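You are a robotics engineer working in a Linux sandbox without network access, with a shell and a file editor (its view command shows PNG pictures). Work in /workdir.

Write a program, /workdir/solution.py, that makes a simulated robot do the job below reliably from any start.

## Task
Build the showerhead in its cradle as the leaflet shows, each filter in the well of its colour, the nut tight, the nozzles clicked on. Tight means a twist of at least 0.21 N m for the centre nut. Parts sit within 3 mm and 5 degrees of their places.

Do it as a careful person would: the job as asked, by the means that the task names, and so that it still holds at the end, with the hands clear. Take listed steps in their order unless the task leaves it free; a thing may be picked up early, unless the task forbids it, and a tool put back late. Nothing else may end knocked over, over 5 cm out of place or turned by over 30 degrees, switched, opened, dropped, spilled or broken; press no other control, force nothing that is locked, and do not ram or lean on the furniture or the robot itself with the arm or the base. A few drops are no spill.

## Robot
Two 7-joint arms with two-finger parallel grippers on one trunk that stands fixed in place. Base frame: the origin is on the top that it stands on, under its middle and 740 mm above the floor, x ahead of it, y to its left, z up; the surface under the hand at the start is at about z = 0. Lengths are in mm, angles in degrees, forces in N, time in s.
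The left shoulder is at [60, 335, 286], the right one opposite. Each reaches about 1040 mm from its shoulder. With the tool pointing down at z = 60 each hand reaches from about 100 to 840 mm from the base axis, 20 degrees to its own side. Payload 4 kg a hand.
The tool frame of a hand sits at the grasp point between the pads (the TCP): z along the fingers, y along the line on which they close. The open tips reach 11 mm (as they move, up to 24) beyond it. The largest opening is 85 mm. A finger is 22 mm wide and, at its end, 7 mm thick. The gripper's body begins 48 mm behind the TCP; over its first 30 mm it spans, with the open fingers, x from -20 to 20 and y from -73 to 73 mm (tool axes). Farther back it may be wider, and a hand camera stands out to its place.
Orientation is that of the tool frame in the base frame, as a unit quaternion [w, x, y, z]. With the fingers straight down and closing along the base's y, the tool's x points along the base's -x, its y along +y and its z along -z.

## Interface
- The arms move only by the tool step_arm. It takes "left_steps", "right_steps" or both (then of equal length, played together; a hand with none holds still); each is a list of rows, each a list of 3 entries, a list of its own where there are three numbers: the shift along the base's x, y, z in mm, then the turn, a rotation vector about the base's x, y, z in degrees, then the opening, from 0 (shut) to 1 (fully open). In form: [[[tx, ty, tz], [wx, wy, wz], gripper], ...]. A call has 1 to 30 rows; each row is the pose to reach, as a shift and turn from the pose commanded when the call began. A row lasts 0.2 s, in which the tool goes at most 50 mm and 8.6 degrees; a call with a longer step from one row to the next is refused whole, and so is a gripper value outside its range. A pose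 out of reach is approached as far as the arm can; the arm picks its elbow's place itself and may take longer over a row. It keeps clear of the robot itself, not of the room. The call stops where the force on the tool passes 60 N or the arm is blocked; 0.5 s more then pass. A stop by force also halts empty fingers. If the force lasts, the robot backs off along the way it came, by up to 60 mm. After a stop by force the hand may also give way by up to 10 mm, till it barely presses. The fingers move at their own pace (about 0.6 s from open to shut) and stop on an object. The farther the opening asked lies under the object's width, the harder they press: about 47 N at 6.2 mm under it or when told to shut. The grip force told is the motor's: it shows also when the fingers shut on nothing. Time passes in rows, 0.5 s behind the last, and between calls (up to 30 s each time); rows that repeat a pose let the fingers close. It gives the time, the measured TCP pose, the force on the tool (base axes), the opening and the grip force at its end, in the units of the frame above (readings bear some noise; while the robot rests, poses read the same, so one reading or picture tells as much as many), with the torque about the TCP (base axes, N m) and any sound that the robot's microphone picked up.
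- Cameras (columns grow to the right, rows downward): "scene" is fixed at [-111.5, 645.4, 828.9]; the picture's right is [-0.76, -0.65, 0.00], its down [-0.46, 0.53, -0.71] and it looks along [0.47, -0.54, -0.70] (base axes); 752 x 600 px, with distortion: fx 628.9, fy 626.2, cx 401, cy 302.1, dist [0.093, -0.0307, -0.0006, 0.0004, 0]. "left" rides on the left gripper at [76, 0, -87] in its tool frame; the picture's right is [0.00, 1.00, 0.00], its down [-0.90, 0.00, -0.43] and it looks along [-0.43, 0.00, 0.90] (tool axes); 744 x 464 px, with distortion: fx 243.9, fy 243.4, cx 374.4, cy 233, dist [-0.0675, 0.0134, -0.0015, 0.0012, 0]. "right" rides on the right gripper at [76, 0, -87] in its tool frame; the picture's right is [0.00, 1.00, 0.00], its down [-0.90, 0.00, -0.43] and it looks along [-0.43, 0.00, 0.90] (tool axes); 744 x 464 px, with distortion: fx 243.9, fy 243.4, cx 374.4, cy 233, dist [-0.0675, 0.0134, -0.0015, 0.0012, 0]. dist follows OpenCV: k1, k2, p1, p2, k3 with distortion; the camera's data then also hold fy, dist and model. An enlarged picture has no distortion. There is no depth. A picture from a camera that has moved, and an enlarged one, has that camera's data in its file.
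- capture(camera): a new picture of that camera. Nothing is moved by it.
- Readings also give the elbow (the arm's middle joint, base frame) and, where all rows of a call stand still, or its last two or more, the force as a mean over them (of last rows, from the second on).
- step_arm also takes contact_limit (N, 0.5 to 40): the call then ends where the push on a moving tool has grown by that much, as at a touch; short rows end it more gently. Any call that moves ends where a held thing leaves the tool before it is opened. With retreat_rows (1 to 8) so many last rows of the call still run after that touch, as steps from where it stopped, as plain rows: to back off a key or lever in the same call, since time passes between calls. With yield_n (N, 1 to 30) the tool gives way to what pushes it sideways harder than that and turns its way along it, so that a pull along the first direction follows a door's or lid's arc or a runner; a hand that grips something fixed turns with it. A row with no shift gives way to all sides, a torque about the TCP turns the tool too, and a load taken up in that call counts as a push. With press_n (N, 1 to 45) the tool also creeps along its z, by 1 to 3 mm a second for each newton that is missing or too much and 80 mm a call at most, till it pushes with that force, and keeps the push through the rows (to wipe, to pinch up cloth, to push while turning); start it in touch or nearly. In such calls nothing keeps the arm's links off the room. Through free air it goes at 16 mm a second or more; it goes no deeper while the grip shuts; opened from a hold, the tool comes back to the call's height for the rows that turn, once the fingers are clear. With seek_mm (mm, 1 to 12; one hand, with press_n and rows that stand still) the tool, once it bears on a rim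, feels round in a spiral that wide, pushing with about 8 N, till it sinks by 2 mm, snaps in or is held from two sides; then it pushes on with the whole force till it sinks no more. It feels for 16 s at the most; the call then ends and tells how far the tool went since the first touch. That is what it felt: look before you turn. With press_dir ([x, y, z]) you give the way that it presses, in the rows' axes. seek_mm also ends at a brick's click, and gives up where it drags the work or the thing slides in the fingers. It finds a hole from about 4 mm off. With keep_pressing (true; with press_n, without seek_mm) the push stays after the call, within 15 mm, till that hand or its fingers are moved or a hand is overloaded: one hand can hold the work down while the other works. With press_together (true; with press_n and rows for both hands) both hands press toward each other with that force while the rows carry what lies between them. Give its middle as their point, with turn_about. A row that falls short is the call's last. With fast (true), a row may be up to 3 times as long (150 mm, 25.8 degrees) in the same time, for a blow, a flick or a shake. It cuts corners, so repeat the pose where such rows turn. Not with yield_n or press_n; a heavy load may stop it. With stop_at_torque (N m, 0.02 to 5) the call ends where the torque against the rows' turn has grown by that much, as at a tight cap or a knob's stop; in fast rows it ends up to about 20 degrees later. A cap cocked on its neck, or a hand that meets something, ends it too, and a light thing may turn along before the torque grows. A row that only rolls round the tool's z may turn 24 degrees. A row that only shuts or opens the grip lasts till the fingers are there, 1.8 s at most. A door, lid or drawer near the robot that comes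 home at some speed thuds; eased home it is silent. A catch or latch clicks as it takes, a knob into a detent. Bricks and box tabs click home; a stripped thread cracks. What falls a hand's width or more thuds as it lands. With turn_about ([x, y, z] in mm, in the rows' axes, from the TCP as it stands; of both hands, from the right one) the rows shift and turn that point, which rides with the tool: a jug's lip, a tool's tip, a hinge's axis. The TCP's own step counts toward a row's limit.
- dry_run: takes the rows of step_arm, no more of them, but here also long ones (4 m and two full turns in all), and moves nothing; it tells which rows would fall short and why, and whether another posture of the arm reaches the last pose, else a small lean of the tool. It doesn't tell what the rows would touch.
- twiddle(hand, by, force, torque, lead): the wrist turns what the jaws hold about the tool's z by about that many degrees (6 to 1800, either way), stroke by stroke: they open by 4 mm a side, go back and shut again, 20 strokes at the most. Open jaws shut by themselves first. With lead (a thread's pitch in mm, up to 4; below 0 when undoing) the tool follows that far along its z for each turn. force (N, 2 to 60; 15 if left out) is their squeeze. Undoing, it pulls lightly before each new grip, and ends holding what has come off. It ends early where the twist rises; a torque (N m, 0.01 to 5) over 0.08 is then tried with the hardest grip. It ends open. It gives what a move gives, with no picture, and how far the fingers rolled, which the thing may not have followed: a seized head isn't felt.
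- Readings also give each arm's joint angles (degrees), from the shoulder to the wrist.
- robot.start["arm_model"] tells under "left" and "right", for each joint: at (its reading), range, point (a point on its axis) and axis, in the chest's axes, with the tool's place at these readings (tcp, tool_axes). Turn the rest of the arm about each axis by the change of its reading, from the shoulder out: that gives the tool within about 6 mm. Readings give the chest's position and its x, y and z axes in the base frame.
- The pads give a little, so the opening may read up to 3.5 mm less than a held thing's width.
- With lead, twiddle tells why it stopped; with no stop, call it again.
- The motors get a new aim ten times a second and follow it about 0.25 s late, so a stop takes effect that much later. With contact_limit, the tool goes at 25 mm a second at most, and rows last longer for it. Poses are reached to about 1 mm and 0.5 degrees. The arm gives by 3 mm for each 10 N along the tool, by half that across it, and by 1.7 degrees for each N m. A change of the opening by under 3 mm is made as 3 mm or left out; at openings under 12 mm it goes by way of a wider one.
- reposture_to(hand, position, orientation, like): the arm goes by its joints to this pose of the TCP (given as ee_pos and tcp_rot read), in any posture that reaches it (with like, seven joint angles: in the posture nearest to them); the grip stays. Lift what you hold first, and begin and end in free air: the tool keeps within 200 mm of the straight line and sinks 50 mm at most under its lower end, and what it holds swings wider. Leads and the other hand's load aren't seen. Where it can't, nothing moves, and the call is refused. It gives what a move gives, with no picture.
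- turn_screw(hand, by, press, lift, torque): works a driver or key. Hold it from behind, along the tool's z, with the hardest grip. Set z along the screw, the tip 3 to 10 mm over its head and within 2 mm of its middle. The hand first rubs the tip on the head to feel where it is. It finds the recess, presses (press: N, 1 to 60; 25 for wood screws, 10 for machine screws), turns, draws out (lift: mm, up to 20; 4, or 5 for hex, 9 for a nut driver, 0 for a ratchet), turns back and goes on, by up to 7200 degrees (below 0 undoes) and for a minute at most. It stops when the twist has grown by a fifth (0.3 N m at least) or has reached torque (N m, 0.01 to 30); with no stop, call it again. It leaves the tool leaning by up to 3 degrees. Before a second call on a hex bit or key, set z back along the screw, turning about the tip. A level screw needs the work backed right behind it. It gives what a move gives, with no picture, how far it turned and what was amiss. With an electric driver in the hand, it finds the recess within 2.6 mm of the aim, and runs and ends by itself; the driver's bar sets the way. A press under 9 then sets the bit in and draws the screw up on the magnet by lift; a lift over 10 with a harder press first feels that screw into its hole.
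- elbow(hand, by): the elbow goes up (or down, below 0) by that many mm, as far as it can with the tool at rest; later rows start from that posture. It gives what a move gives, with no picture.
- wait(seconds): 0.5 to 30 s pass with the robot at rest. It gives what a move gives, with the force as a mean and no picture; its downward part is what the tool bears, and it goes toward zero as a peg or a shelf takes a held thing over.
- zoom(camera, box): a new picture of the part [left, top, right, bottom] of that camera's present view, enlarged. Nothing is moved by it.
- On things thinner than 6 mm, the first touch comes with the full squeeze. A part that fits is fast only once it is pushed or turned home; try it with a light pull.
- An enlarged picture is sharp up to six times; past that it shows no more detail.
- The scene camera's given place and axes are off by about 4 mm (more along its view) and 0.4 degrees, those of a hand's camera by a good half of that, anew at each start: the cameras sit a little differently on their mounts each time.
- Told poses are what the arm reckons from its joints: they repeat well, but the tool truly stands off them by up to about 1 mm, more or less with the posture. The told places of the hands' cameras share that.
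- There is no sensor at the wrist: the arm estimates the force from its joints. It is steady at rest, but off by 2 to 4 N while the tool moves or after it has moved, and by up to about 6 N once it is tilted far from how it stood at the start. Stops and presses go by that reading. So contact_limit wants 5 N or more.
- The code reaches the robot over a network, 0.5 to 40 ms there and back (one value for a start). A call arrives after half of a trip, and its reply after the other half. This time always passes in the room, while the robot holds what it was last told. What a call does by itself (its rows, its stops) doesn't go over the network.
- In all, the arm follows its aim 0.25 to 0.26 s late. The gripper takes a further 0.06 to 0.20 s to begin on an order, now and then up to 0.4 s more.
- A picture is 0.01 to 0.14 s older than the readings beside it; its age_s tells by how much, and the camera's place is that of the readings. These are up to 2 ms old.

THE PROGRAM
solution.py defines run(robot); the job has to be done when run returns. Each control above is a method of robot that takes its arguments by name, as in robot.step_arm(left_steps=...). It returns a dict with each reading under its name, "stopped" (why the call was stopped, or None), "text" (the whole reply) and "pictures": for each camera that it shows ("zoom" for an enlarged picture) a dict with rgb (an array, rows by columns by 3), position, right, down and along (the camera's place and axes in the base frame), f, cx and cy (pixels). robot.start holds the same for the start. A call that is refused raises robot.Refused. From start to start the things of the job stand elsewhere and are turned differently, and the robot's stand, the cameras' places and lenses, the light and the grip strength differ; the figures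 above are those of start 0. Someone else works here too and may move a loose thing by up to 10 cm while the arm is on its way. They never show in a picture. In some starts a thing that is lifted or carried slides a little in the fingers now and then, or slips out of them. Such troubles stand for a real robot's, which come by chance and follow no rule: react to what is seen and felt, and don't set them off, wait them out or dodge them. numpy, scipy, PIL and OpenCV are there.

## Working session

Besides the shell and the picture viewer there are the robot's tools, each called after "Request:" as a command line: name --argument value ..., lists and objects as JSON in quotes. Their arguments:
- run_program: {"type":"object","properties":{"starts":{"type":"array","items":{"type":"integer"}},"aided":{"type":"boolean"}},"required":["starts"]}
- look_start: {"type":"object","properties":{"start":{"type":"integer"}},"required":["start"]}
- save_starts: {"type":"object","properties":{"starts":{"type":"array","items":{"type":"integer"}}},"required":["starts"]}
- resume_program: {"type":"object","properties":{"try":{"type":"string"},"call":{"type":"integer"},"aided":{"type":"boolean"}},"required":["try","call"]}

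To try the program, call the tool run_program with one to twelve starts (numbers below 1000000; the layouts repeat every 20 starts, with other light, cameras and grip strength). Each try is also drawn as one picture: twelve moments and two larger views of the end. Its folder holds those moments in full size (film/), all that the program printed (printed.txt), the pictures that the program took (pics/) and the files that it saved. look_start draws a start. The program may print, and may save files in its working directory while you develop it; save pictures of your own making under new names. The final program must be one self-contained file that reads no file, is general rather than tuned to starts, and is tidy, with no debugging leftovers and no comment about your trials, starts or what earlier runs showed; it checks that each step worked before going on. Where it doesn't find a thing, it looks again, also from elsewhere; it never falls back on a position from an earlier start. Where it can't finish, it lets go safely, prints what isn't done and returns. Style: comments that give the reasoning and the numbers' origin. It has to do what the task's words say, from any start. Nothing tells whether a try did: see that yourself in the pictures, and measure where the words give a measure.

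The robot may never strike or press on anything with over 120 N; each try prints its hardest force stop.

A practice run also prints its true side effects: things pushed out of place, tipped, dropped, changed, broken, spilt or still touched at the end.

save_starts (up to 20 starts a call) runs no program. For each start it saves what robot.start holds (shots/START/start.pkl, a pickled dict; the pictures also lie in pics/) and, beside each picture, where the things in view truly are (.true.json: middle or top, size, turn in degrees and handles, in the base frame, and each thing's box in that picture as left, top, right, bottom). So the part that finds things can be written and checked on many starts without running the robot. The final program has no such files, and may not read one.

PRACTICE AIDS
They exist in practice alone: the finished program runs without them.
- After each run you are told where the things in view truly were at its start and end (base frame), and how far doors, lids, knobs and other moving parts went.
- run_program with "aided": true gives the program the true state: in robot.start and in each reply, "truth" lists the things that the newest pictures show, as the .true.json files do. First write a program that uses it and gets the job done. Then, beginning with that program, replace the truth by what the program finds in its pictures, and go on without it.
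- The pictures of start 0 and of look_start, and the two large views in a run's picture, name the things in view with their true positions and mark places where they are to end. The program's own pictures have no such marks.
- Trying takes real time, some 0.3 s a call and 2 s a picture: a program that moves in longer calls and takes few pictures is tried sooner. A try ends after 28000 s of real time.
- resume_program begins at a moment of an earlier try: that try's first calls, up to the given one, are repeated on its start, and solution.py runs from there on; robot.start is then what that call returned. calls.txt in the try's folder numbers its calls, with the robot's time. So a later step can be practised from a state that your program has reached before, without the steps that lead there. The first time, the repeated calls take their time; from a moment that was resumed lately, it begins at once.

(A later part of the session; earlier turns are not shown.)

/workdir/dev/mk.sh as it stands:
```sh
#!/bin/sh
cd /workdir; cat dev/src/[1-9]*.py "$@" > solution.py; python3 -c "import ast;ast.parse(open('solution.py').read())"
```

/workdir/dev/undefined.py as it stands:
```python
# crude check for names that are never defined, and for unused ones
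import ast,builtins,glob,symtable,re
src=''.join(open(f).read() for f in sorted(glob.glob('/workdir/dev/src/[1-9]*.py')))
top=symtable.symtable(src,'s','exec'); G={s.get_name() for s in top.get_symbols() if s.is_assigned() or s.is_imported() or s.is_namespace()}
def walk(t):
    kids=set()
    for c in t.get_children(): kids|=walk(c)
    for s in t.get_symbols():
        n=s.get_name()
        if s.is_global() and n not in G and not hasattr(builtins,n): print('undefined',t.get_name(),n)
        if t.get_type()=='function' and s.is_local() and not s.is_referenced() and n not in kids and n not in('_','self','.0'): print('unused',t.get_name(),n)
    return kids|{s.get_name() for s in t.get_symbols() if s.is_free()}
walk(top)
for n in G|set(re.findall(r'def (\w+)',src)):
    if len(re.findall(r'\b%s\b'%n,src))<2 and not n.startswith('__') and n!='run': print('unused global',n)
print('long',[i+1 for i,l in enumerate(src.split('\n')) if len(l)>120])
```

```bash
cd /workdir/dev && sed -n 241,460p src/7_handling.py
```

```text
        walls = grid(np.arange(75, 200, 5), [-68, -56, -13, 13, 56, 68], [CRADLE_TOP])
        shot, poses = arm.look(), [bowl @ Pose(axes=turn(z=angle)) for angle in range(0, 360, 90)]
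        scores = [edge_scores(shot, pose.to_world(walls), np.tile(pose.axes[:, 0], (len(walls), 1)), np.zeros((1, 3)), 1.5)[0]
                  * shot.shows(pose.to_world(walls)).mean() for pose in poses]
        best, second = np.sort(scores)[::-1][:2]
        return poses[int(np.argmax(scores))] if best > max(0.35, 1.8 * second) else None

    def view_options(self, spot, height):
        """Poses from which a hand's camera looks down on a spot."""
        options, obstacles = [], self.room.obstacles()
        for arm, heading in itertools.product(self.arms, range(0, 360, 45)):
            tool = Pose([*(spot - polar(40, heading))[:2], height], tool_axes(heading))
            if arm.in_range(tool) and self.room.is_free(tool.at) and clearance(obstacles, tool, FULL_OPENING) > 15:
                options.append(Option(self.effort(arm, tool), arm, [tool], FULL_OPENING))
        return options

    def search(self, found, everywhere=True):
        """Looks from ever more places, nearest to where a part was lost first, until found() holds."""
        centre = self.lost_at if self.lost_at is not None else np.array([300.0, 0, 0])
        stations = sorted(grid([150, 370, 590], span(500, 250), [0]), key=lambda spot: norm(spot - centre))
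        near = [(centre, 190, True), (centre + [-60, 40, 0], 250, True)] if self.lost_at is not None else []
        # A thorough look may take one thing for another, so it is made everywhere only after plain ones have failed.
        far = [(spot, 280, thorough) for thorough in (False, True) for spot in stations if everywhere]
        for spot, height, thorough in near + far:
            if found():
                break
            try:
                arm = self.begin_best(self.view_options(spot, height), "a place to look from").arm
            except Setback:
                continue
            self.look_over(arm)
            if not found() and height < 280:
                under = np.array([*centre[:2], min(centre[2], 70 if self.room.in_cradle(centre) else 12)])
                self.identify(arm, under, {kind.shape for kind in self.room.lacking()}, True)
            if not found() and thorough:
                self.look_over(arm, True)

    def lose(self, part, why):
        self.lost_at = part.middle
        self.room.forget(part)
        return Setback(f"the {part.kind.name} {why}")

    # Taking

    def effort(self, arm, tool):
        """A cost for changing hands, turning the hand, an elbow or last joint near its end, and crowding the other arm."""
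        twist, stretch = abs(arm.twist(tool)), arm.stretch(tool)
        across = max(-np.sign(arm.shoulder[1]) * y - 0.6 * x for x, y, _ in (tool.at, arm.shoulder + stretch))
        return (3 * (arm is not self.arm) + (abs(arm.twist(tool) - arm.twist(arm.aim)) + twist) / 90
                + max(0, abs(norm(stretch) - np.mean(WRIST_RANGE)) - 140) / 15
                + max(0, twist - 140) / 4 + max(0, across) / 10)

    def grasp_options(self, part, pose, limit=np.inf):
        """Ways to take the part where it has that pose, by pinches that cost less than the limit."""
        obstacles, options = self.room.obstacles(part), []
        floor = pose.to_world(part.kind.shape.points)[:, 2].min()
        for pinch in pinches(part.kind, pose):
            if pinch.cost >= min([limit, *(option.cost + 28 for option in options)]):
                break
            for tips in pinch.tips:
                poses = [tips @ Pose(-UP * (24 + back)) for back in (LOOK_BACK, 0)]
                arms = [arm for arm in self.arms if tips.tilt > 125 and all(map(arm.in_range, poses))]
                if not arms:
                    continue
                # Nothing else may come between the closing fingers: by a spigot they would lift the whole showerhead.
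                width = width_across(part.kind, pose, tips)
                closed = min(clearance(obstacles, poses[1], each) for each in {round(width), part.kind.width})
                askew = min(abs(width - size) for size in (part.kind.width, part.kind.shape.height))
                for play in (18, 7):
                    opening = width + play
                    if closed < -2 or tips.at[2] - abs(tips.axes[2, :2]) @ [PAD_CORNER, opening / 2 + 7] < floor:
                        continue
                    gap = min(closed, *(clearance(obstacles, tool, opening) for tool in poses))
                    tightness = 3 * max(0, 10 - gap) + 20 * max(0, 1.5 - gap) + (18 - play) / 2
                    cost = pinch.cost + tightness + 3 * askew + (180 - tips.tilt) / 10
                    options += [Option(cost + self.effort(arm, poses[1]), arm, poses, opening, pinch)
                                for arm in arms if gap > -6]
                    if gap > 10:
                        break
        return options

    def find(self, kind):
        """The loose parts of that kind, the one to take first at the front."""
        self.search(lambda: kind not in self.room.lacking(), everywhere=not self.room.loose(kind))
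        if not self.room.loose(kind):
            raise Stuck(f"the {kind.name} is nowhere to be seen")
        # One that has fallen into the cradle is in the way, so it comes first.
        return sorted(self.room.loose(kind), key=lambda part: (
            part.setbacks // 6, not self.room.in_cradle(part.middle), norm(part.middle - self.arm.aim.at)))

    def look_closely(self, arm, part):
        """A loose part's exact pose, or None if it is not about where it was last seen."""
        kind, shape = part.kind, part.kind.shape
        shot, others = arm.zoom(part.middle, shape.radius + 16), self.room.solids(part.middle, part)
        standing = self.room.stands(part)
        shifts = grid(span(7, 1), span(7, 1), [0] if standing else span(4, 2))
        guesses = [part.pose] if kind.two_ended or kind.ledge else [part.pose, shape.turned_over(part.pose)]
        if kind.two_ended and part.pose.tilt > 45:  # as long as it is wide, from above it may seem to lie either way
            guesses.append(part.pose.turned(turn(z=90), part.middle))
        fit = best_of(fit_shape(shot, shape, [guess], shifts, LEVEL if standing else ANYHOW, others)
                      for guess in guesses)
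        if fit.quality > 0.5 and kind.colour in (None, part_colour(shot, shape, fit.pose, others)):
            return fit.pose
        return None

    def take(self, part):
        """Picks up a loose part; self.arm then holds it."""
        kind, standing = part.kind, self.room.stands(part)
        part.setbacks += 1
        try:
            option = self.begin_best(self.grasp_options(part, part.pose), "it")
        except Setback as setback:  # perhaps it was misjudged from afar
            raise self.lose(part, f"was not reached ({setback})") from setback
        arm = option.arm
        pose = self.look_closely(arm, part)
        if pose is None:
            raise self.lose(part, "is no longer where it was")
        shift = pose.to_world(kind.shape.middle) - part.middle
        swing = shortest_turn(part.pose.axes[:, 2], pose.axes[:, 2])
        part.pose = pose
        if norm(turn_vector(swing)) > 12:
            raise Setback(f"the {kind.name} lies otherwise than it seemed")
        grasp = option.poses[1].shifted(shift)
        grasp = grasp.shifted(-UP * pose.at[2]) if standing else grasp.turned(swing, part.middle)
        with self.noting_mishaps(option):
            arm.move(grasp @ Pose(-UP * 28), step=15)
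            if arm.touch(grasp, 10, 5) and not arm.is_at(grasp, 2.5, 3):
                raise Setback(f"a finger met something beside the {kind.name}")
            if not arm.close_on(kind, width_across(kind, pose, grasp)):
                arm.set_opening(option.opening)
                raise self.lose(part, "was not between the fingers")
        arm.part, arm.grip = part, grasp.inverse() @ part.pose
        arm.move(arm.aim.shifted(-grasp.axes[:, 2] * 12), step=6)

    def measure_grip(self):
        """Finds how the part sits between the fingers now. It can only slide and swing in the pads' plane."""
        arm = self.arm
        part, shape = arm.part, arm.part.kind.shape
        part.pose = arm.measured() @ arm.grip
        if arm.holds():
            shot, fits = arm.zoom(part.middle, shape.radius + 14), []
            for reach, swings in ((3, [0]), (12, span(40, 5))):
                for flattened in (1, 0.975, 0.95, 0.925) if part.kind.soft else (1,):
                    held = shot.tool @ Pose(axes=np.diag([1, flattened, 1])) @ arm.grip
                    guesses = [held.turned(turn(*swing * shot.tool.axes[:, 1]), part.middle) for swing in swings]
                    fits.append(fit_shape(shot, shape, guesses, grid(span(reach, 1), [0], span(reach - 3, 1.5)),
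                                          [9, 0.3, 3, 0.3, 5, 30], axes=shot.tool.axes))
                if best_of(fits).quality > 0.62:
                    break
            if best_of(fits).quality > 0.4:
                part.pose = Pose(best_of(fits).pose.at, Rotation.from_matrix(best_of(fits).pose.axes).as_matrix())
                arm.grip = shot.tool.inverse() @ part.pose
                return
            raise Setback(f"the {part.kind.name} sits oddly in the fingers")
        arm.part = None
        raise self.lose(part, "has slipped out of the fingers")

    # Setting down

    def free_spots(self, radius):
        """Spots on the table with room round them for a part and the fingers, where a hand can come straight down."""
        room = self.room
        corners = room.body.to_world(grid(*zip(CRADLE_LOW, CRADLE_HIGH), [0]))
        table = cv2.convexHull(np.float32([*room.on_table, *corners])[:, :2].copy())
        low, tall = (cKDTree(points[:, :2]) for points in (room.obstacles(self.arm.part), np.r_[room.robot, room.tall]))
        spots = [spot for spot in room.cells[::4, ::4].reshape(-1, 3)
                 if room.is_free(spot) and cv2.pointPolygonTest(table, (spot[0], spot[1]), True) > 10
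                 and 260 < min(norm((spot - arm.shoulder)[:2]) for arm in self.arms) < 600]
        # The open fingers need 55 mm round them, the gripper's body 110.
        spots.sort(key=lambda spot: norm(spot - self.arm.aim.at) + 10 * max(
            0, max(radius + 25, 55) - low.query(spot[:2])[0], 110 - tall.query(spot[:2])[0]))
        chosen = []
        for spot in spots:
            if all(norm(spot - other) > 50 for other in chosen):
                chosen.append(spot)
        return chosen[:4]

    def set_down(self):
        """Stands the held part on the table, or lays it on its side if the hand cannot lean far enough for that."""
        arm = self.arm
        part, shape, obstacles = arm.part, arm.part.kind.shape, self.room.obstacles(arm.part)

        def resting(spot, heading):
            axis = arm.grip.axes[:, 2]
            lean = wrap(np.degrees(np.arctan2(-axis[0], -axis[2])), 180 if part.kind.two_ended else 360)
            lean *= abs(axis[1]) < 0.2  # held askew or by its ends, it can only be laid down
            while abs(lean) > 52:
                lean -= 90 * np.sign(lean)
            held = Pose(axes=tool_axes(heading, lean)) @ arm.grip
            return Pose(spot - [*held.to_world(shape.middle)[:2], held.to_world(shape.points)[:, 2].min()], tool_axes(heading, lean))

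        options = []
        for (rank, spot), heading in itertools.product(enumerate(self.free_spots(shape.radius)), range(0, 360, 20)):
            poses = [resting(spot + UP * height, heading) for height in (12, 0)]
            gap = clearance(obstacles, poses[1], part.kind.width + 14, shape, arm.grip)
            if gap > 3 and all(map(arm.in_range, poses)):
                cost, left = rank + max(0, 12 - gap) + self.effort(arm, poses[1]), poses[1] @ arm.grip
                if 45 < left.tilt < 135:  # it must point a way from which a hand can stand it up
                    cost += min([100, *(option.cost for option in self.grasp_options(part, left, ANY_HOLD))])
                options.append(Option(cost, arm, poses, arm.opening))
        goal = self.begin_best(options, "a free spot on the table").poses[1]
        spot = (goal @ arm.grip).to_world(shape.middle) * [1, 1, 0]
        with contextlib.suppress(Setback):  # a part that cannot be made out is set down by feel
            self.measure_grip()
        if arm.part:
            arm.touch(resting(spot - 6 * UP, heading_of(goal)) if not part.kind.soft else resting(spot, heading_of(goal)), 7)
            part.pose = arm.measured() @ arm.grip
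            part.pose = part.pose.shifted(-UP * part.pose.to_world(shape.points)[:, 2].min())
            self.let_go(14)

    def let_go(self, play):
        """Opens by that much and backs off for a look."""
        arm = self.arm
        arm.set_opening(arm.read("width") + play)
        arm.part = None
        arm.move(arm.aim @ Pose(-UP * LOOK_BACK), step=12)
```

```bash
cd /workdir/dev && cat src/8_build.py; cat spy.py drops.py
```

```text
# --------------------------------------------------------------------------------- assembly

NUT_PITCH = 1.25  # an M8 stud
NUT_TORQUE = 0.32  # the 0.21 N m asked for, with a margin for the wrist's estimate
PLATE_TURN = 30.0  # the leaflet shows the handle midway between two nozzles
FIRM_PUSH = 46.0  # push fits take up to 45 N; one more step still stays under the arm's stop at 60


@dataclass(eq=False)
class Seat:
    """Where a part belongs."""
    kind: Kind
    carrier: Shape  # BODY or PLATE
    at: np.ndarray  # the part's underside, in the carrier's frame
    entry: float  # how far over that the part meets the post, well or spigot
    sticks: float = 0.0  # how far over it a light push leaves the part, for it has to be pressed or screwed on
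    filled: bool = False


class Builder(Handler):
    """Puts the parts on their seats."""

    def __init__(self, robot):
        super().__init__(robot)
        self.seats = []  # in the leaflet's order

    def build(self):
        self.survey()
        if self.room.body is None:
            raise Stuck("the showerhead's body is nowhere to be seen")
        wells = self.read_wells()
        self.seats = [Seat(POST_SEAL, BODY, UP * BOWL_FLOOR, POST_TOP - BOWL_FLOOR, 50),
                      *(Seat(kind, BODY, wells[kind.colour], 8.6) for kind in FILTERS),
                      Seat(DIFFUSER_DISC, BODY, UP * 42, POST_TOP - 42),
                      Seat(SPRAY_PLATE, BODY, UP * BOWL_RIM, POST_TOP - BOWL_RIM),
                      Seat(CENTRE_NUT, PLATE, UP * PLATE.height, 10, 7.5),
                      *(Seat(NOZZLES, PLATE, spigot, 7, 5.7) for spigot in SPIGOTS)]
        for seat in self.seats:
            self.fill(seat)

    def read_wells(self):
        """Which well has which colour."""
        for height in (150, 200, 120):
            arm = self.begin_best(self.view_options(self.room.body.at, height), "the bowl").arm
            with contextlib.suppress(Setback):
                self.measure_carrier(BODY)
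                body, shot = self.room.body, arm.zoom(self.room.body.at + UP * 25, 60)
                rim = np.array([polar(14.5, angle, 8.6) for angle in range(0, 360, 10)])
                wells = {colour_name(shot, body.to_world(well + rim)): well for well in WELLS}
                if set(wells) == {kind.colour for kind in FILTERS}:
                    return wells
        raise Stuck("the wells' colours cannot be told apart")

    def fill(self, seat):
        """Brings a part onto the seat, and starts over after each setback."""
        for _ in range(16):
            try:
                part = self.bring(seat)
                if part is None:
                    continue
                if seat.kind is CENTRE_NUT:
                    self.screw_home(part, seat)
                    self.true_up_plate(part, seat)
                else:
                    self.push_home(part, seat)
                seat.filled = part.seated = True
                return
            except Setback as setback:
                print(f"{seat.kind.name}: {setback}; trying again")
                self.recover()
        raise Stuck(f"the {seat.kind.name} would not go onto its seat")

    def bring(self, seat):
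        """Returns the part that is now on the seat's axis with the hand over it, or None if it has to be taken anew."""
        self.unwind(self.arm)
        part = self.find(seat.kind)[0]
        # A part that already sticks on a post or spigot is never pulled: it would lift the light body out of its cradle.
        if seat.sticks and self.room.in_cradle(part.middle) and not part.perched:
            arm = self.begin_best(self.view_options(self.room.body.at, 165), "the showerhead").arm
            self.measure_carrier(seat.carrier)
            part.pose = self.look_closely(arm, part) or part.pose
            for other in self.seats:
                if other.kind is seat.kind and not other.filled and self.is_over(part, other):
                    seat.at, other.at = other.at, seat.at  # a nozzle may have fallen onto any free spigot
                    self.begin_best(self.seat_options(part, seat), "the showerhead")
                    return part
        self.take(part)
        part.perched = False
        if self.insert(seat):
            return part
        self.set_down()
        return None

    def recover(self):
        """Leaves the working hand empty and clear of things."""
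        arm = self.arm
        with contextlib.suppress(Setback):
            if arm.aim.at[2] < 130:
                arm.move(arm.aim @ Pose(-UP * 30), step=12)
        with contextlib.suppress(Setback):
            if arm.part:
                self.measure_grip()
        for attempt in range(5):
            with contextlib.suppress(Setback):
                if arm.part and attempt == 2:  # other spots and ways are open from there
                    self.travel(arm, arm.rest.shifted([100, 0, -200]))
                if arm.part:
                    self.set_down()
            if arm.part and not arm.holds():
                arm.part.pose = arm.measured() @ arm.grip
                self.lose(arm.part, "has slipped")
                arm.part = None
        if arm.part:
            raise Stuck(f"the {arm.part.kind.name} cannot be set down")

    def carrier(self, shape):
        return self.room.body if shape is BODY else next(part.pose for part in self.room.parts if part.kind is SPRAY_PLATE)

    def measure_carrier(self, shape):
        """Measures the body or the plate with the working hand's camera, so that this hand's own errors drop out."""
        pose = self.carrier(shape)
        others = [pair for pair in self.room.solids(pose.at) if pair[0] is not shape]
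        shot = self.arm.zoom(pose.to_world(shape.middle), 66)
        # The diffuser hides all that tells the bowl's turn; with nozzles on, the plate looks alike every 10 degrees.
        cover, spin = (DIFFUSER_DISC, 0.1) if shape is BODY else (NOZZLES, 3)
        guesses = [pose]
        if not any(part.kind is cover and part.seated for part in self.room.parts):
            guesses, spin = [pose @ Pose(axes=turn(z=angle)) for angle in span(8 if shape is BODY else 30, 1)], 30
        for reach in (4, 15):
            shifts = grid(span(reach, 1), span(reach, 1), [0])
            fit = fit_shape(shot, shape, guesses, shifts, [9, 9, 1, 0.3, 0.3, spin], others)
            if fit.quality > 0.52:
                # A picture tells the distance only to about a millimetre; the height in the cradle is known better.
                sight = fit.pose.to_world(shape.middle) - shot.camera.at
                level = 0 if shape is BODY else BOWL_RIM
                pose.at, pose.axes = fit.pose.at + sight / sight[2] * (level - fit.pose.at[2]), turn(z=fit.pose.yaw)
                return
        raise Setback("the showerhead cannot be made out")

    def target(self, seat):
        carrier = self.carrier(seat.carrier)
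        return Pose(carrier.to_world(seat.at), turn(z=carrier.yaw + PLATE_TURN))

    def holding(self, target, heading, height):
        """The tool's pose that holds the part upright, that high over the target, at about that heading."""
        arm = self.arm
        axes = tool_axes(heading)
        axes = shortest_turn(axes @ arm.grip.axes[:, 2], UP) @ axes
        if arm.part.kind is SPRAY_PLATE:
            axes = turn(z=wrap(target.yaw - Pose(axes=axes @ arm.grip.axes).yaw, PLATE.period)) @ axes
        return Pose(target.at + UP * height - axes @ arm.grip.at, axes)

    def held_straight(self):
        """Whether the part sits so in the fingers that they stay clear of what is round its seat."""
        arm = self.arm
        kind = arm.part.kind
        if kind.two_ended and arm.grip.tilt < 90:
            arm.grip = kind.shape.turned_over(arm.grip)
        tips = arm.grip.to_local(UP * 24)
        return arm.grip.tilt > 172 and norm(tips[:2]) < (1.3 if kind is CENTRE_NUT else 3.5) and -2.2 < tips[2] - kind.tips < 5

    def headings(self, arm, seat):
        """Off the middle there is room for the fingers only along the circle of wells or spigots."""
        middle = self.carrier(seat.carrier).at
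        if norm(seat.at[:2]):
            return bearing(self.target(seat).at - middle) + np.array([0, 180])
        return bearing(middle - arm.shoulder) + span(90, 30)

    def seat_options(self, part, seat):
        """Poses for an empty hand over a part that is on its seat's axis."""
        at = self.target(seat).at + UP * (seat.sticks + seat.kind.tips + 24 + LOOK_BACK)
        tools = [(arm, Pose(at, tool_axes(heading))) for arm in self.arms for heading in self.headings(arm, seat)]
        return [Option(self.effort(arm, tool), arm, [tool], part.kind.width + 8) for arm, tool in tools]

    def insert(self, seat):
        """Lowers the held part onto its seat. Tells whether it went there; if not, it has to be taken anew."""
        arm, kind = self.arm, seat.kind
        if not self.held_straight():
            return False
        target, obstacles, options = self.target(seat), self.room.obstacles(arm.part), []
        # Over its seat a disc hides the bowl and the fingers hide the plate, so the hand stops short to look.
        stand_off = 95 if kind.ledge else 60 if kind is NOZZLES else 0
        for heading in self.headings(arm, seat):
            poses = [self.holding(target, heading, height) for height in (seat.entry + 12, 0)]
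            if stand_off:
                at = self.carrier(seat.carrier).at - polar(stand_off, heading_of(poses[0]))
                poses.insert(0, Pose([*at[:2], 150], poses[0].axes))
            gap = clearance(obstacles, poses[-1], kind.width + 5)
            options.append(Option(self.effort(arm, poses[0]) + 3 * max(0, 1.5 - gap), arm, poses, arm.opening))
        heading = heading_of(self.begin_best(options, "the showerhead").poses[0])
        for attempt in range(3):
            self.measure_grip()
            if not self.held_straight():
                return False
            if attempt == 0 or not stand_off:
                self.measure_carrier(seat.carrier)
                target = self.target(seat)
            if attempt == 0 and stand_off:
                over_nut = POST_TOP + 17 - target.at[2]
                arm.move(*(self.holding(target, heading, height) for height in (over_nut, seat.entry + 12)))
                self.measure_grip()
            arm.move(self.holding(target, heading, seat.entry + 3), step=10)
            # The seal slides in its light grip before a push is felt, so it is only taken just past where it binds.
            arm.touch(self.holding(target, heading, seat.sticks - (3 if kind.soft else 6)), 8)
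            arm.part.pose = arm.measured() @ arm.grip
            proud = self.height_over(arm.part, seat) - seat.sticks
            if arm.reply.get("heard") or (-4 < proud < 1.8 if seat.sticks else proud < 5):
                return True
            arm.move(self.holding(target, heading, seat.entry + 12), step=8)
        return False

    # What a part needs once it is on its seat

    def height_over(self, part, seat):
        return part.pose.at[2] - self.target(seat).at[2]

    def is_over(self, part, seat):
        """Whether the part is on the post or spigot, or in the well, however far down."""
        aside, height = norm((part.middle - self.target(seat).at)[:2]), self.height_over(part, seat)
        # A nozzle can wedge with one edge on the plate, which is 17 degrees; the seal cocks as far on its post.
        return aside < 6 and -4 < height < seat.entry + 1 and part.pose.tilt < 25

    def check(self, part, seat):
        """Looks at the part on its seat. Tells whether it is home: within 1.8 of the 3 mm and 3 of the 5 degrees allowed."""
        shape, target = part.kind.shape, self.target(seat)
        expected = target.shifted(UP * max(0, self.height_over(part, seat)))
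        middle, others = expected.to_world(shape.middle), self.room.solids(target.at, part)
        shot, shifts = self.arm.zoom(middle, shape.radius + 16), grid(span(2, 1), span(2, 1), span(5, 1))
        fits = []
        for tilt in [np.zeros(3)] + [polar(angle, way) for angle in (7, 14) for way in range(0, 360, 420 // angle)]:
            fits.append(fit_shape(shot, shape, [expected.turned(turn(*tilt), middle)], shifts, [1, 1, 3, 2, 2, 30], others))
            if fits[-1].quality > (0.6 if part.kind.ledge or part.kind is CENTRE_NUT else 0.78):
                break
        if best_of(fits).quality < 0.5:
            raise self.lose(part, "is not to be seen on its seat")
        part.pose = best_of(fits).pose
        if not self.is_over(part, seat):
            raise Setback(f"the {part.kind.name} has missed its seat")
        return self.height_over(part, seat) < 1.8 and part.pose.tilt < 3

    def push_home(self, part, seat):
        """Lets go and presses from above while the part stands proud; pushed between the pads, it would cock."""
        arm, kind = self.arm, seat.kind
        if arm.part:
            self.let_go(5 if kind in FILTERS else 8)
        for _ in range(3):
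            if self.check(part, seat):
                return
            home = Pose(self.target(seat).at + UP * (kind.shape.height + 24), tool_axes(heading_of(arm.aim)))
            looking, opening = Pose([*home.at[:2], arm.aim.at[2]], home.axes), arm.opening
            arm.opening = 0 if norm(seat.at[:2]) else 15  # in the middle, the tips straddle the 12 mm post
            arm.follow([looking] * 3)
            arm.move(home.shifted(UP * (self.height_over(part, seat) + 2)), step=12)
            arm.press(home.shifted(-UP * 3), FIRM_PUSH, 7 if norm(seat.at[:2]) else 0)
            part.pose = self.target(seat).shifted(UP * (arm.measured().at - home.at))
            arm.opening = opening
            arm.move(looking, step=12)
        part.perched = self.height_over(part, seat) > seat.sticks
        raise Setback(f"the {kind.name} does not go home")

    def twiddle(self, nut, angle, squeeze, **limit):
        """Turns the nut by that angle, stroke by stroke, and lets go. Returns why it stopped sooner, if it did."""
        arm, lead = self.arm, float(np.copysign(NUT_PITCH, angle))
        reply = self.robot.twiddle(hand=arm.side, by=angle, force=squeeze, lead=lead, **limit)
        arm.reply, arm.part = reply, None
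        arm.aim = arm.measured()
        nut.pose = nut.pose.shifted(-UP * lead * abs(reply["fingers rolled"]) / 360)
        arm.set_opening(nut.kind.width + 12)
        return reply["stopped"]

    def screw_home(self, part, seat):
        """Runs the nut down its six turns of thread and tightens it."""
        arm, stopped = self.arm, None
        for _ in range(16):
            if arm.part is None:  # the hand strays up the nut as it twiddles, so it is set right after each few strokes
                home = self.check(part, seat)
                heading = bearing(part.middle - arm.shoulder)
                arm.move(Pose(part.pose.at + UP * (part.kind.tips + 24), tool_axes(heading)), step=8)
                if home and stopped and any(arm.twist_on(NUT_TORQUE) > NUT_TORQUE - 0.05 for _ in range(2)):
                    arm.move(arm.aim.shifted(UP * LOOK_BACK), step=12)
                    return
            stopped = self.twiddle(part, 540, 20, torque=NUT_TORQUE)
        raise Setback("the nut does not come tight")

    def true_up_plate(self, nut, seat):
        """If the nut has dragged the plate round, eases it, turns the plate back by a spigot and tightens again."""
        arm, plate, start = self.arm, self.carrier(PLATE), 0.0
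        for attempt in range(3):
            over_nut = arm.aim
            arm.move(Pose([*(plate.at - polar(60, heading_of(over_nut)))[:2], 150], over_nut.axes))
            self.measure_carrier(PLATE)
            error = wrap(plate.yaw - self.room.body.yaw - PLATE_TURN, PLATE.period)
            if abs(error) < 3.5:
                return
            arm.move(over_nut, over_nut.shifted(-UP * LOOK_BACK), step=12)
            self.twiddle(nut, -180, 60)
            arm.move(over_nut, step=12)
            heading = min((plate.yaw + bearing(spigot) for spigot in SPIGOTS), key=lambda each: abs(wrap(each - heading_of(over_nut))))
            hold = Pose(plate.at + polar(SPIGOT_CIRCLE, heading, PLATE_FACE + 2 + 24), tool_axes(heading))
            opening, arm.opening = arm.opening, 18
            arm.move(Pose([*hold.at[:2], over_nut.at[2]], hold.axes), hold, step=12)
            arm.set_opening(0)
            start = start - error if attempt else 0  # a drag that comes again is allowed for
            arm.follow([hold.turned(turn(z=angle), plate.at) for angle in np.linspace(0, start - error, 12)])
            arm.set_opening(18)
            arm.move(Pose([*arm.aim.at[:2], over_nut.at[2]], arm.aim.axes), over_nut, step=12)
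            arm.set_opening(opening)
            plate.axes = turn(z=start - error) @ plate.axes
            self.screw_home(nut, seat)

    def finish(self):
        """Lets go of anything still held, as low as can be, and takes both hands away."""
        with contextlib.suppress(Setback, Stuck):
            self.recover()
        for arm in (self.arm, *self.arms):
            with contextlib.suppress(Setback):
                if not arm.is_at(arm.rest, 20, 10):
                    self.travel(arm, arm.rest)


def run(robot):
    builder = Builder(robot)
    try:
        builder.build()
        print("The showerhead is built.")
    except (Setback, Stuck, robot.Refused) as trouble:
        left = [seat.kind.name for seat in builder.seats if not seat.filled]
        print(f"Stopped, because {trouble}. Not fitted: {', '.join(left) or 'any part'}.")
    builder.finish()

# ======== development logging (not part of the final program)
import pickle, time, sys, builtins
LOG=open('log.txt','w'); STATE={'t':0,'n':0,'k':0}
def log(*a): builtins.print('%d %.0fs'%(STATE['n'],STATE['t']),*a,file=LOG,flush=True)
MAXSET=7; MAXT=1300; np.set_printoptions(suppress=True)
def print(*a): builtins.print(*a); log('PRINT',*a); STATE['k']+=1
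CALLS=open('trace.txt','w')
class Proxy:
    def __init__(s,r): s._r=r; s.start=r.start; s.Refused=r.Refused
    def __getattr__(s,name):
        f=getattr(s._r,name)
        def call(**kw):
            if STATE['k']>MAXSET or STATE['t']>MAXT: builtins.print('DEV ABORT'); sys.exit(0)
            r=f(**kw); STATE['n']+=1; STATE['t']=r.get('t') or STATE['t']
            h=kw.get('hand') or ('left' if 'left_steps' in kw else 'right' if 'right_steps' in kw else None)
            a={k:(v if not k.endswith('steps') else (len(v),np.round(v[-1][0],1).tolist(),np.round(v[-1][1],1).tolist(),round(v[-1][2]*85,1))) for k,v in kw.items()}
            extra=[l for l in r['text'].split('\n') if not l.startswith(('left_','right_','chest','t:','stops so')) and 'joints allow' not in l] if name not in('zoom','capture') else ''
            builtins.print(STATE['n'],name,a,'->',*([r.get('t')]+[r.get(h+'_'+k) for k in('ee_pos','wrist_force','width','grasp_force','joint angles')] if h and 't' in r else []),extra,file=CALLS,flush=True)
            if name=='step_arm': STATE['peak']=STATE.get('f'); STATE['f']=r.get(h+'_wrist_force')
            if name=='reposture_to': log('REPOSTURE',h,r.get(h+'_joint angles'),r['stopped'])
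            if name=='elbow': log('  elbow',h,r.get(h+'_elbow'),r.get(h+'_joint angles'))
            if r.get('heard'): log('HEARD',r['heard'])
            if name=='twiddle': log('twiddle',r['stopped'],r.get('fingers rolled'),r.get(h+'_ee_pos'),r.get(h+'_torque'))
            if 'contact_limit' in kw: log('touch',kw['contact_limit'],(r['stopped'] or '')[:60],r.get(h+'_ee_pos'),r.get(h+'_width'))
            return r
        return call
def _save(shot):
    if not hasattr(shot,'name'):
        shot.name='s%04d'%STATE['n']
        d={k:(v if not isinstance(v,Pose) else (v.at,v.axes)) for k,v in shot.__dict__.items() if k not in('tones','_blurred','rgb')}
        d['jpg']=cv2.imencode('.jpg',shot.rgb,[cv2.IMWRITE_JPEG_QUALITY,97,cv2.IMWRITE_JPEG_SAMPLING_FACTOR,cv2.IMWRITE_JPEG_SAMPLING_FACTOR_444])[1]
        pickle.dump(('shot',d),SHOTS); SHOTS.flush()
    return shot.name
SHOTS=open('shots.pkl','wb')
NAMES={id(v):k for k,v in list(globals().items()) if isinstance(v,Shape)}
def _plain(x):
    if isinstance(x,Pose): return {'P':(x.at,x.axes)}
    if isinstance(x,Shape): return {'S':NAMES[id(x)]}
    return [_plain(y) for y in x] if isinstance(x,(list,tuple)) else x
def _logged(fn):
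    def g(shot,shape,*a,**k):
        t0=time.process_time(); f=fn(shot,shape,*a,**k); fr=sys._getframe(1)
        while fr.f_code.co_name in('<genexpr>','<dictcomp>','<listcomp>','best_of'): fr=fr.f_back
        who=fr.f_code.co_name
        if who!='recognise':
            n=_save(shot); pickle.dump(('fit',n,who,NAMES[id(shape)],f.pose.at,f.pose.axes,f.quality),SHOTS); pickle.dump(('args',n,fn.__name__,_plain((shape,)+a),_plain(list(k.items()))),SHOTS); SHOTS.flush()
            x=''
            if who=='measure_grip': gp=shot.tool.inverse()@f.pose; x='grip %s swing %.1f'%(gp.at.round(1),np.degrees(np.arctan2(gp.axes[0,2],-gp.axes[2,2])))
            log(' fit',n,who,NAMES[id(shape)],f.pose.at.round(1),'tilt %.1f yaw %.1f q %.2f'%(f.pose.tilt,f.pose.yaw,f.quality),x,'(%.1fs)'%(time.process_time()-t0))
        return f
    return g
fit_shape=_logged(fit_shape); recognise=_logged(recognise)
_cn=colour_name
def colour_name(shot,points):
    c=_cn(shot,points); r,g,b=np.median(sample(shot.tones,shot.project(points)),0); log('  colour',c,'r-g %.2f b-g %.2f g %.0f'%(r-g,b-g,np.exp(g)-25),sys._getframe(2).f_code.co_name); return c
def _traced(cls,name):
    fn=getattr(cls,name)
    def g(self,*a,**k):
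        t0=time.process_time()
        if name not in('begin_best','calibrate'): log(name,*[getattr(x,'name',None) or getattr(x,'side',None) or getattr(getattr(x,'kind',None),'name','') for x in a])
        try: r=fn(self,*a,**k)
        except Setback as e: log('  setback in',name,e); raise
        if name=='begin_best': log('  chose',a[1],r.arm.side,'cost %.1f pinch %d tilt %d head %.0f open %.0f'%(r.cost,r.pinch.cost if r.pinch else 0,180-r.poses[-1].tilt,heading_of(r.poses[-1]),r.opening),r.poses[-1].at.round(0),'failed',sum(o.cost==np.inf for o in a[0]),'(%.1fs)'%(time.process_time()-t0))
        if name=='calibrate': log('calibrated',self.calibrated,self.correction.at.round(2).tolist(),turn_vector(self.correction.axes).round(2).tolist())
        if name=='survey':
            im=np.uint8(np.dstack([self.room.free*255,~self.room.blocked*255,self.room.free*255])); cv2.imwrite('map.png',im[::-1,::-1])
            log('FOUND',[(p.kind.name,p.pose.at.round(0).tolist()) for p in self.room.parts],self.room.body and (self.room.body.at.round(1),round(self.room.body.yaw,1)))
        if name in('fill','survey','read_wells'): _snapshot(self)
        return r
    setattr(cls,name,g)
def _snapshot(b):
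    P=lambda p:p and (p.at,p.axes); r=b.room
    pickle.dump(dict(parts=[(KINDS.index(p.kind),P(p.pose),p.seated) for p in r.parts],body=P(r.body),free=np.packbits(r.free),blocked=np.packbits(r.blocked),tall=r.tall.astype(np.float16),on_table=r.on_table,corr=[P(a.correction) for a in b.arms],arm=b.arms.index(b.arm)),open('state%d.pkl'%STATE['n'],'wb'))
for _n in('survey','look_over','begin_best','take','set_down','search'): _traced(Handler,_n)
for _n in('fill','insert','recover','push_home','screw_home','read_wells'): _traced(Builder,_n)
_traced(Arm,'calibrate')
_press=Arm.press
def _p(self,goal,*force):
    n=STATE['n']; r=_press(self,goal,*force); log('  press',STATE['n']-n,'calls; off goal',(self.measured().at-goal.at).round(1),'peak',STATE.get('peak')); return r
Arm.press=_p
_tw=Arm.twist_on
def _t(self,q):
    n=STATE['n']; r=_tw(self,q); log('  twist_on',STATE['n']-n,'calls',round(r,2)); return r
Arm.twist_on=_t
_run=run
def run(robot):
    pickle.dump(robot.start,open('start.pkl','wb'))
    _run(Proxy(robot))

# ======== test harness: lets go of parts in mid-carry, to exercise the recovery
MAXSET=22; MAXT=2600; DROP={'rng':None,'in':False,'done':set(),'p':0.28}
_ins=Builder.insert
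def _i(self,seat):
    if DROP['rng'] is None: DROP['rng']=np.random.default_rng(int(self.robot.start['pictures']['left']['rgb'].sum()))
    DROP['in']=id(seat) not in DROP['done'] and DROP['rng'].random()<DROP['p']*(0.6 if seat.kind is NOZZLES else 1); DROP['done'].add(id(seat))
    try: return _ins(self,seat)
    finally: DROP['in']=False
Builder.insert=_i
_j=Arm.journey
def _jj(self,poses):
    if not(DROP['in'] and self.part): return _j(self,poses)
    k=int(DROP['rng'].integers(1,len(poses)+1)); self.follow(poses[:k]); old=self.opening
    log('INJECT',self.part.kind.name,'row',k,'of',len(poses),(self.aim@self.grip).at.round(0))
    self.opening=self.part.kind.width+8; self.play((list(poses[k:k+1]) or [self.aim])*3); self.set_opening(old)
    raise Setback('injected drop')
Arm.journey=_jj
```

```bash
cd /workdir/dev && cat ed.py && ./mk.sh && awk 'length>120 {print FILENAME": "FNR": "length": "$0}' src/*.py; python3 undefined.py | head -30; python3 -m pyflakes ../solution.py 2>&1 | head
```

```text
def sub(f,*pairs):
    import glob
    p=glob.glob(f'/workdir/dev/src/{f}_*.py')[0] if isinstance(f,int) else '/workdir/dev/'+f; s=open(p).read()
    for a,b in zip(pairs[::2],pairs[1::2]):
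        if isinstance(a,tuple):
            i=s.index(a[0]); j=s.index(a[1],i) if a[1] else len(s); s=s[:i]+b+s[j:]
        else:
            assert a in s,(f,a); s=s.replace(a,b)
    open(p,'w').write(s)
src/3_vision.py: 233: 125:         pose = pose.shifted(shifts[edge_scores(shot, pose.to_world(points), tangents @ pose.axes.T, shifts, sigma).argmax()])
src/5_arm.py: 108: 128:             count = int(max(norm(goal.at - here.at) / step, (here.at - goal.at)[2] / 16, np.hypot(swing, norm(rest)) / 7.5)) + 1
src/5_arm.py: 218: 122:         """Turns what is between the fingers by a few degrees, up to that torque, and lets go. Returns the torque it bore.
src/6_room.py: 45: 127:         self.robot = np.concatenate([column(foot, 49, 0, 700) for foot in feet] + [column(foot, 72, 220, 340) for foot in feet]
src/6_room.py: 94: 121:         self.free |= view.sees_table(self.cells) | view.sees_table(self.cells + 25 * UP) | self.in_cradle(self.cells, 15)
src/6_room.py: 96: 126:         _, labels, stats, _ = cv2.connectedComponentsWithStats(cv2.morphologyEx(np.uint8(~self.free), cv2.MORPH_OPEN, square))
src/6_room.py: 97: 123:         self.blocked = (labels > 0) & (stats[labels, cv2.CC_STAT_AREA] * self.CELL ** 2 > 3000)  # larger than a small part
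src/7_handling.py: 148: 121:             option.cost += 25 * (option.arm is mishap.arm and norm(apart.at) < 30 and norm(turn_vector(apart.axes)) < 35)
src/7_handling.py: 206: 121:         level = max([27, *(part.pose.at[2] + part.kind.ledge for part in room.parts if part.seated and part.kind.ledge)])
src/7_handling.py: 233: 121:                     part = Part(kind, shape.turned_over(fit.pose) if kind.two_ended and fit.pose.tilt > 90 else fit.pose)
src/7_handling.py: 243: 126:         scores = [edge_scores(shot, pose.to_world(walls), np.tile(pose.axes[:, 0], (len(walls), 1)), np.zeros((1, 3)), 1.5)[0]
src/7_handling.py: 286: 123:         """A cost for changing hands, turning the hand, an elbow or last joint near its end, and crowding the other arm."""
src/7_handling.py: 430: 133:             return Pose(spot - [*held.to_world(shape.middle)[:2], held.to_world(shape.points)[:, 2].min()], tool_axes(heading, lean))
src/7_handling.py: 446: 125:             arm.touch(resting(spot - 6 * UP, heading_of(goal)) if not part.kind.soft else resting(spot, heading_of(goal)), 7)
src/8_build.py: 78: 121:         # A part that already sticks on a post or spigot is never pulled: it would lift the light body out of its cradle.
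src/8_build.py: 118: 123:         return self.room.body if shape is BODY else next(part.pose for part in self.room.parts if part.kind is SPRAY_PLATE)
src/8_build.py: 161: 127:         return arm.grip.tilt > 172 and norm(tips[:2]) < (1.3 if kind is CENTRE_NUT else 3.5) and -2.2 < tips[2] - kind.tips < 5
src/8_build.py: 225: 125:         """Looks at the part on its seat. Tells whether it is home: within 1.8 of the 3 mm and 3 of the 5 degrees allowed."""
src/8_build.py: 232: 124:             fits.append(fit_shape(shot, shape, [expected.turned(turn(*tilt), middle)], shifts, [1, 1, 3, 2, 2, 30], others))
src/8_build.py: 299: 135:             heading = min((plate.yaw + bearing(spigot) for spigot in SPIGOTS), key=lambda each: abs(wrap(each - heading_of(over_nut))))
unused distances outline
unused circle_of_marks radius
unused circle_of_marks z
unused circle_of_marks size
unused blobs inside
unused blobs outside
unused recognise middle
unused block step
unused column foot
unused column radius
unused column low
unused column high
unused column step
unused loose kind
unused carve outline
unused solids near
unused solids without
unused obstacles without
unused all_round at
unused all_round axes
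unused all_round tips
unused identify tilts
unused identify floors
unused along_handle bowl
unused along_handle walls
unused along_handle shot
unused search everywhere
unused search stations
unused grasp_options cost
unused measure_grip held
python3.13: No module named pyflakes
```

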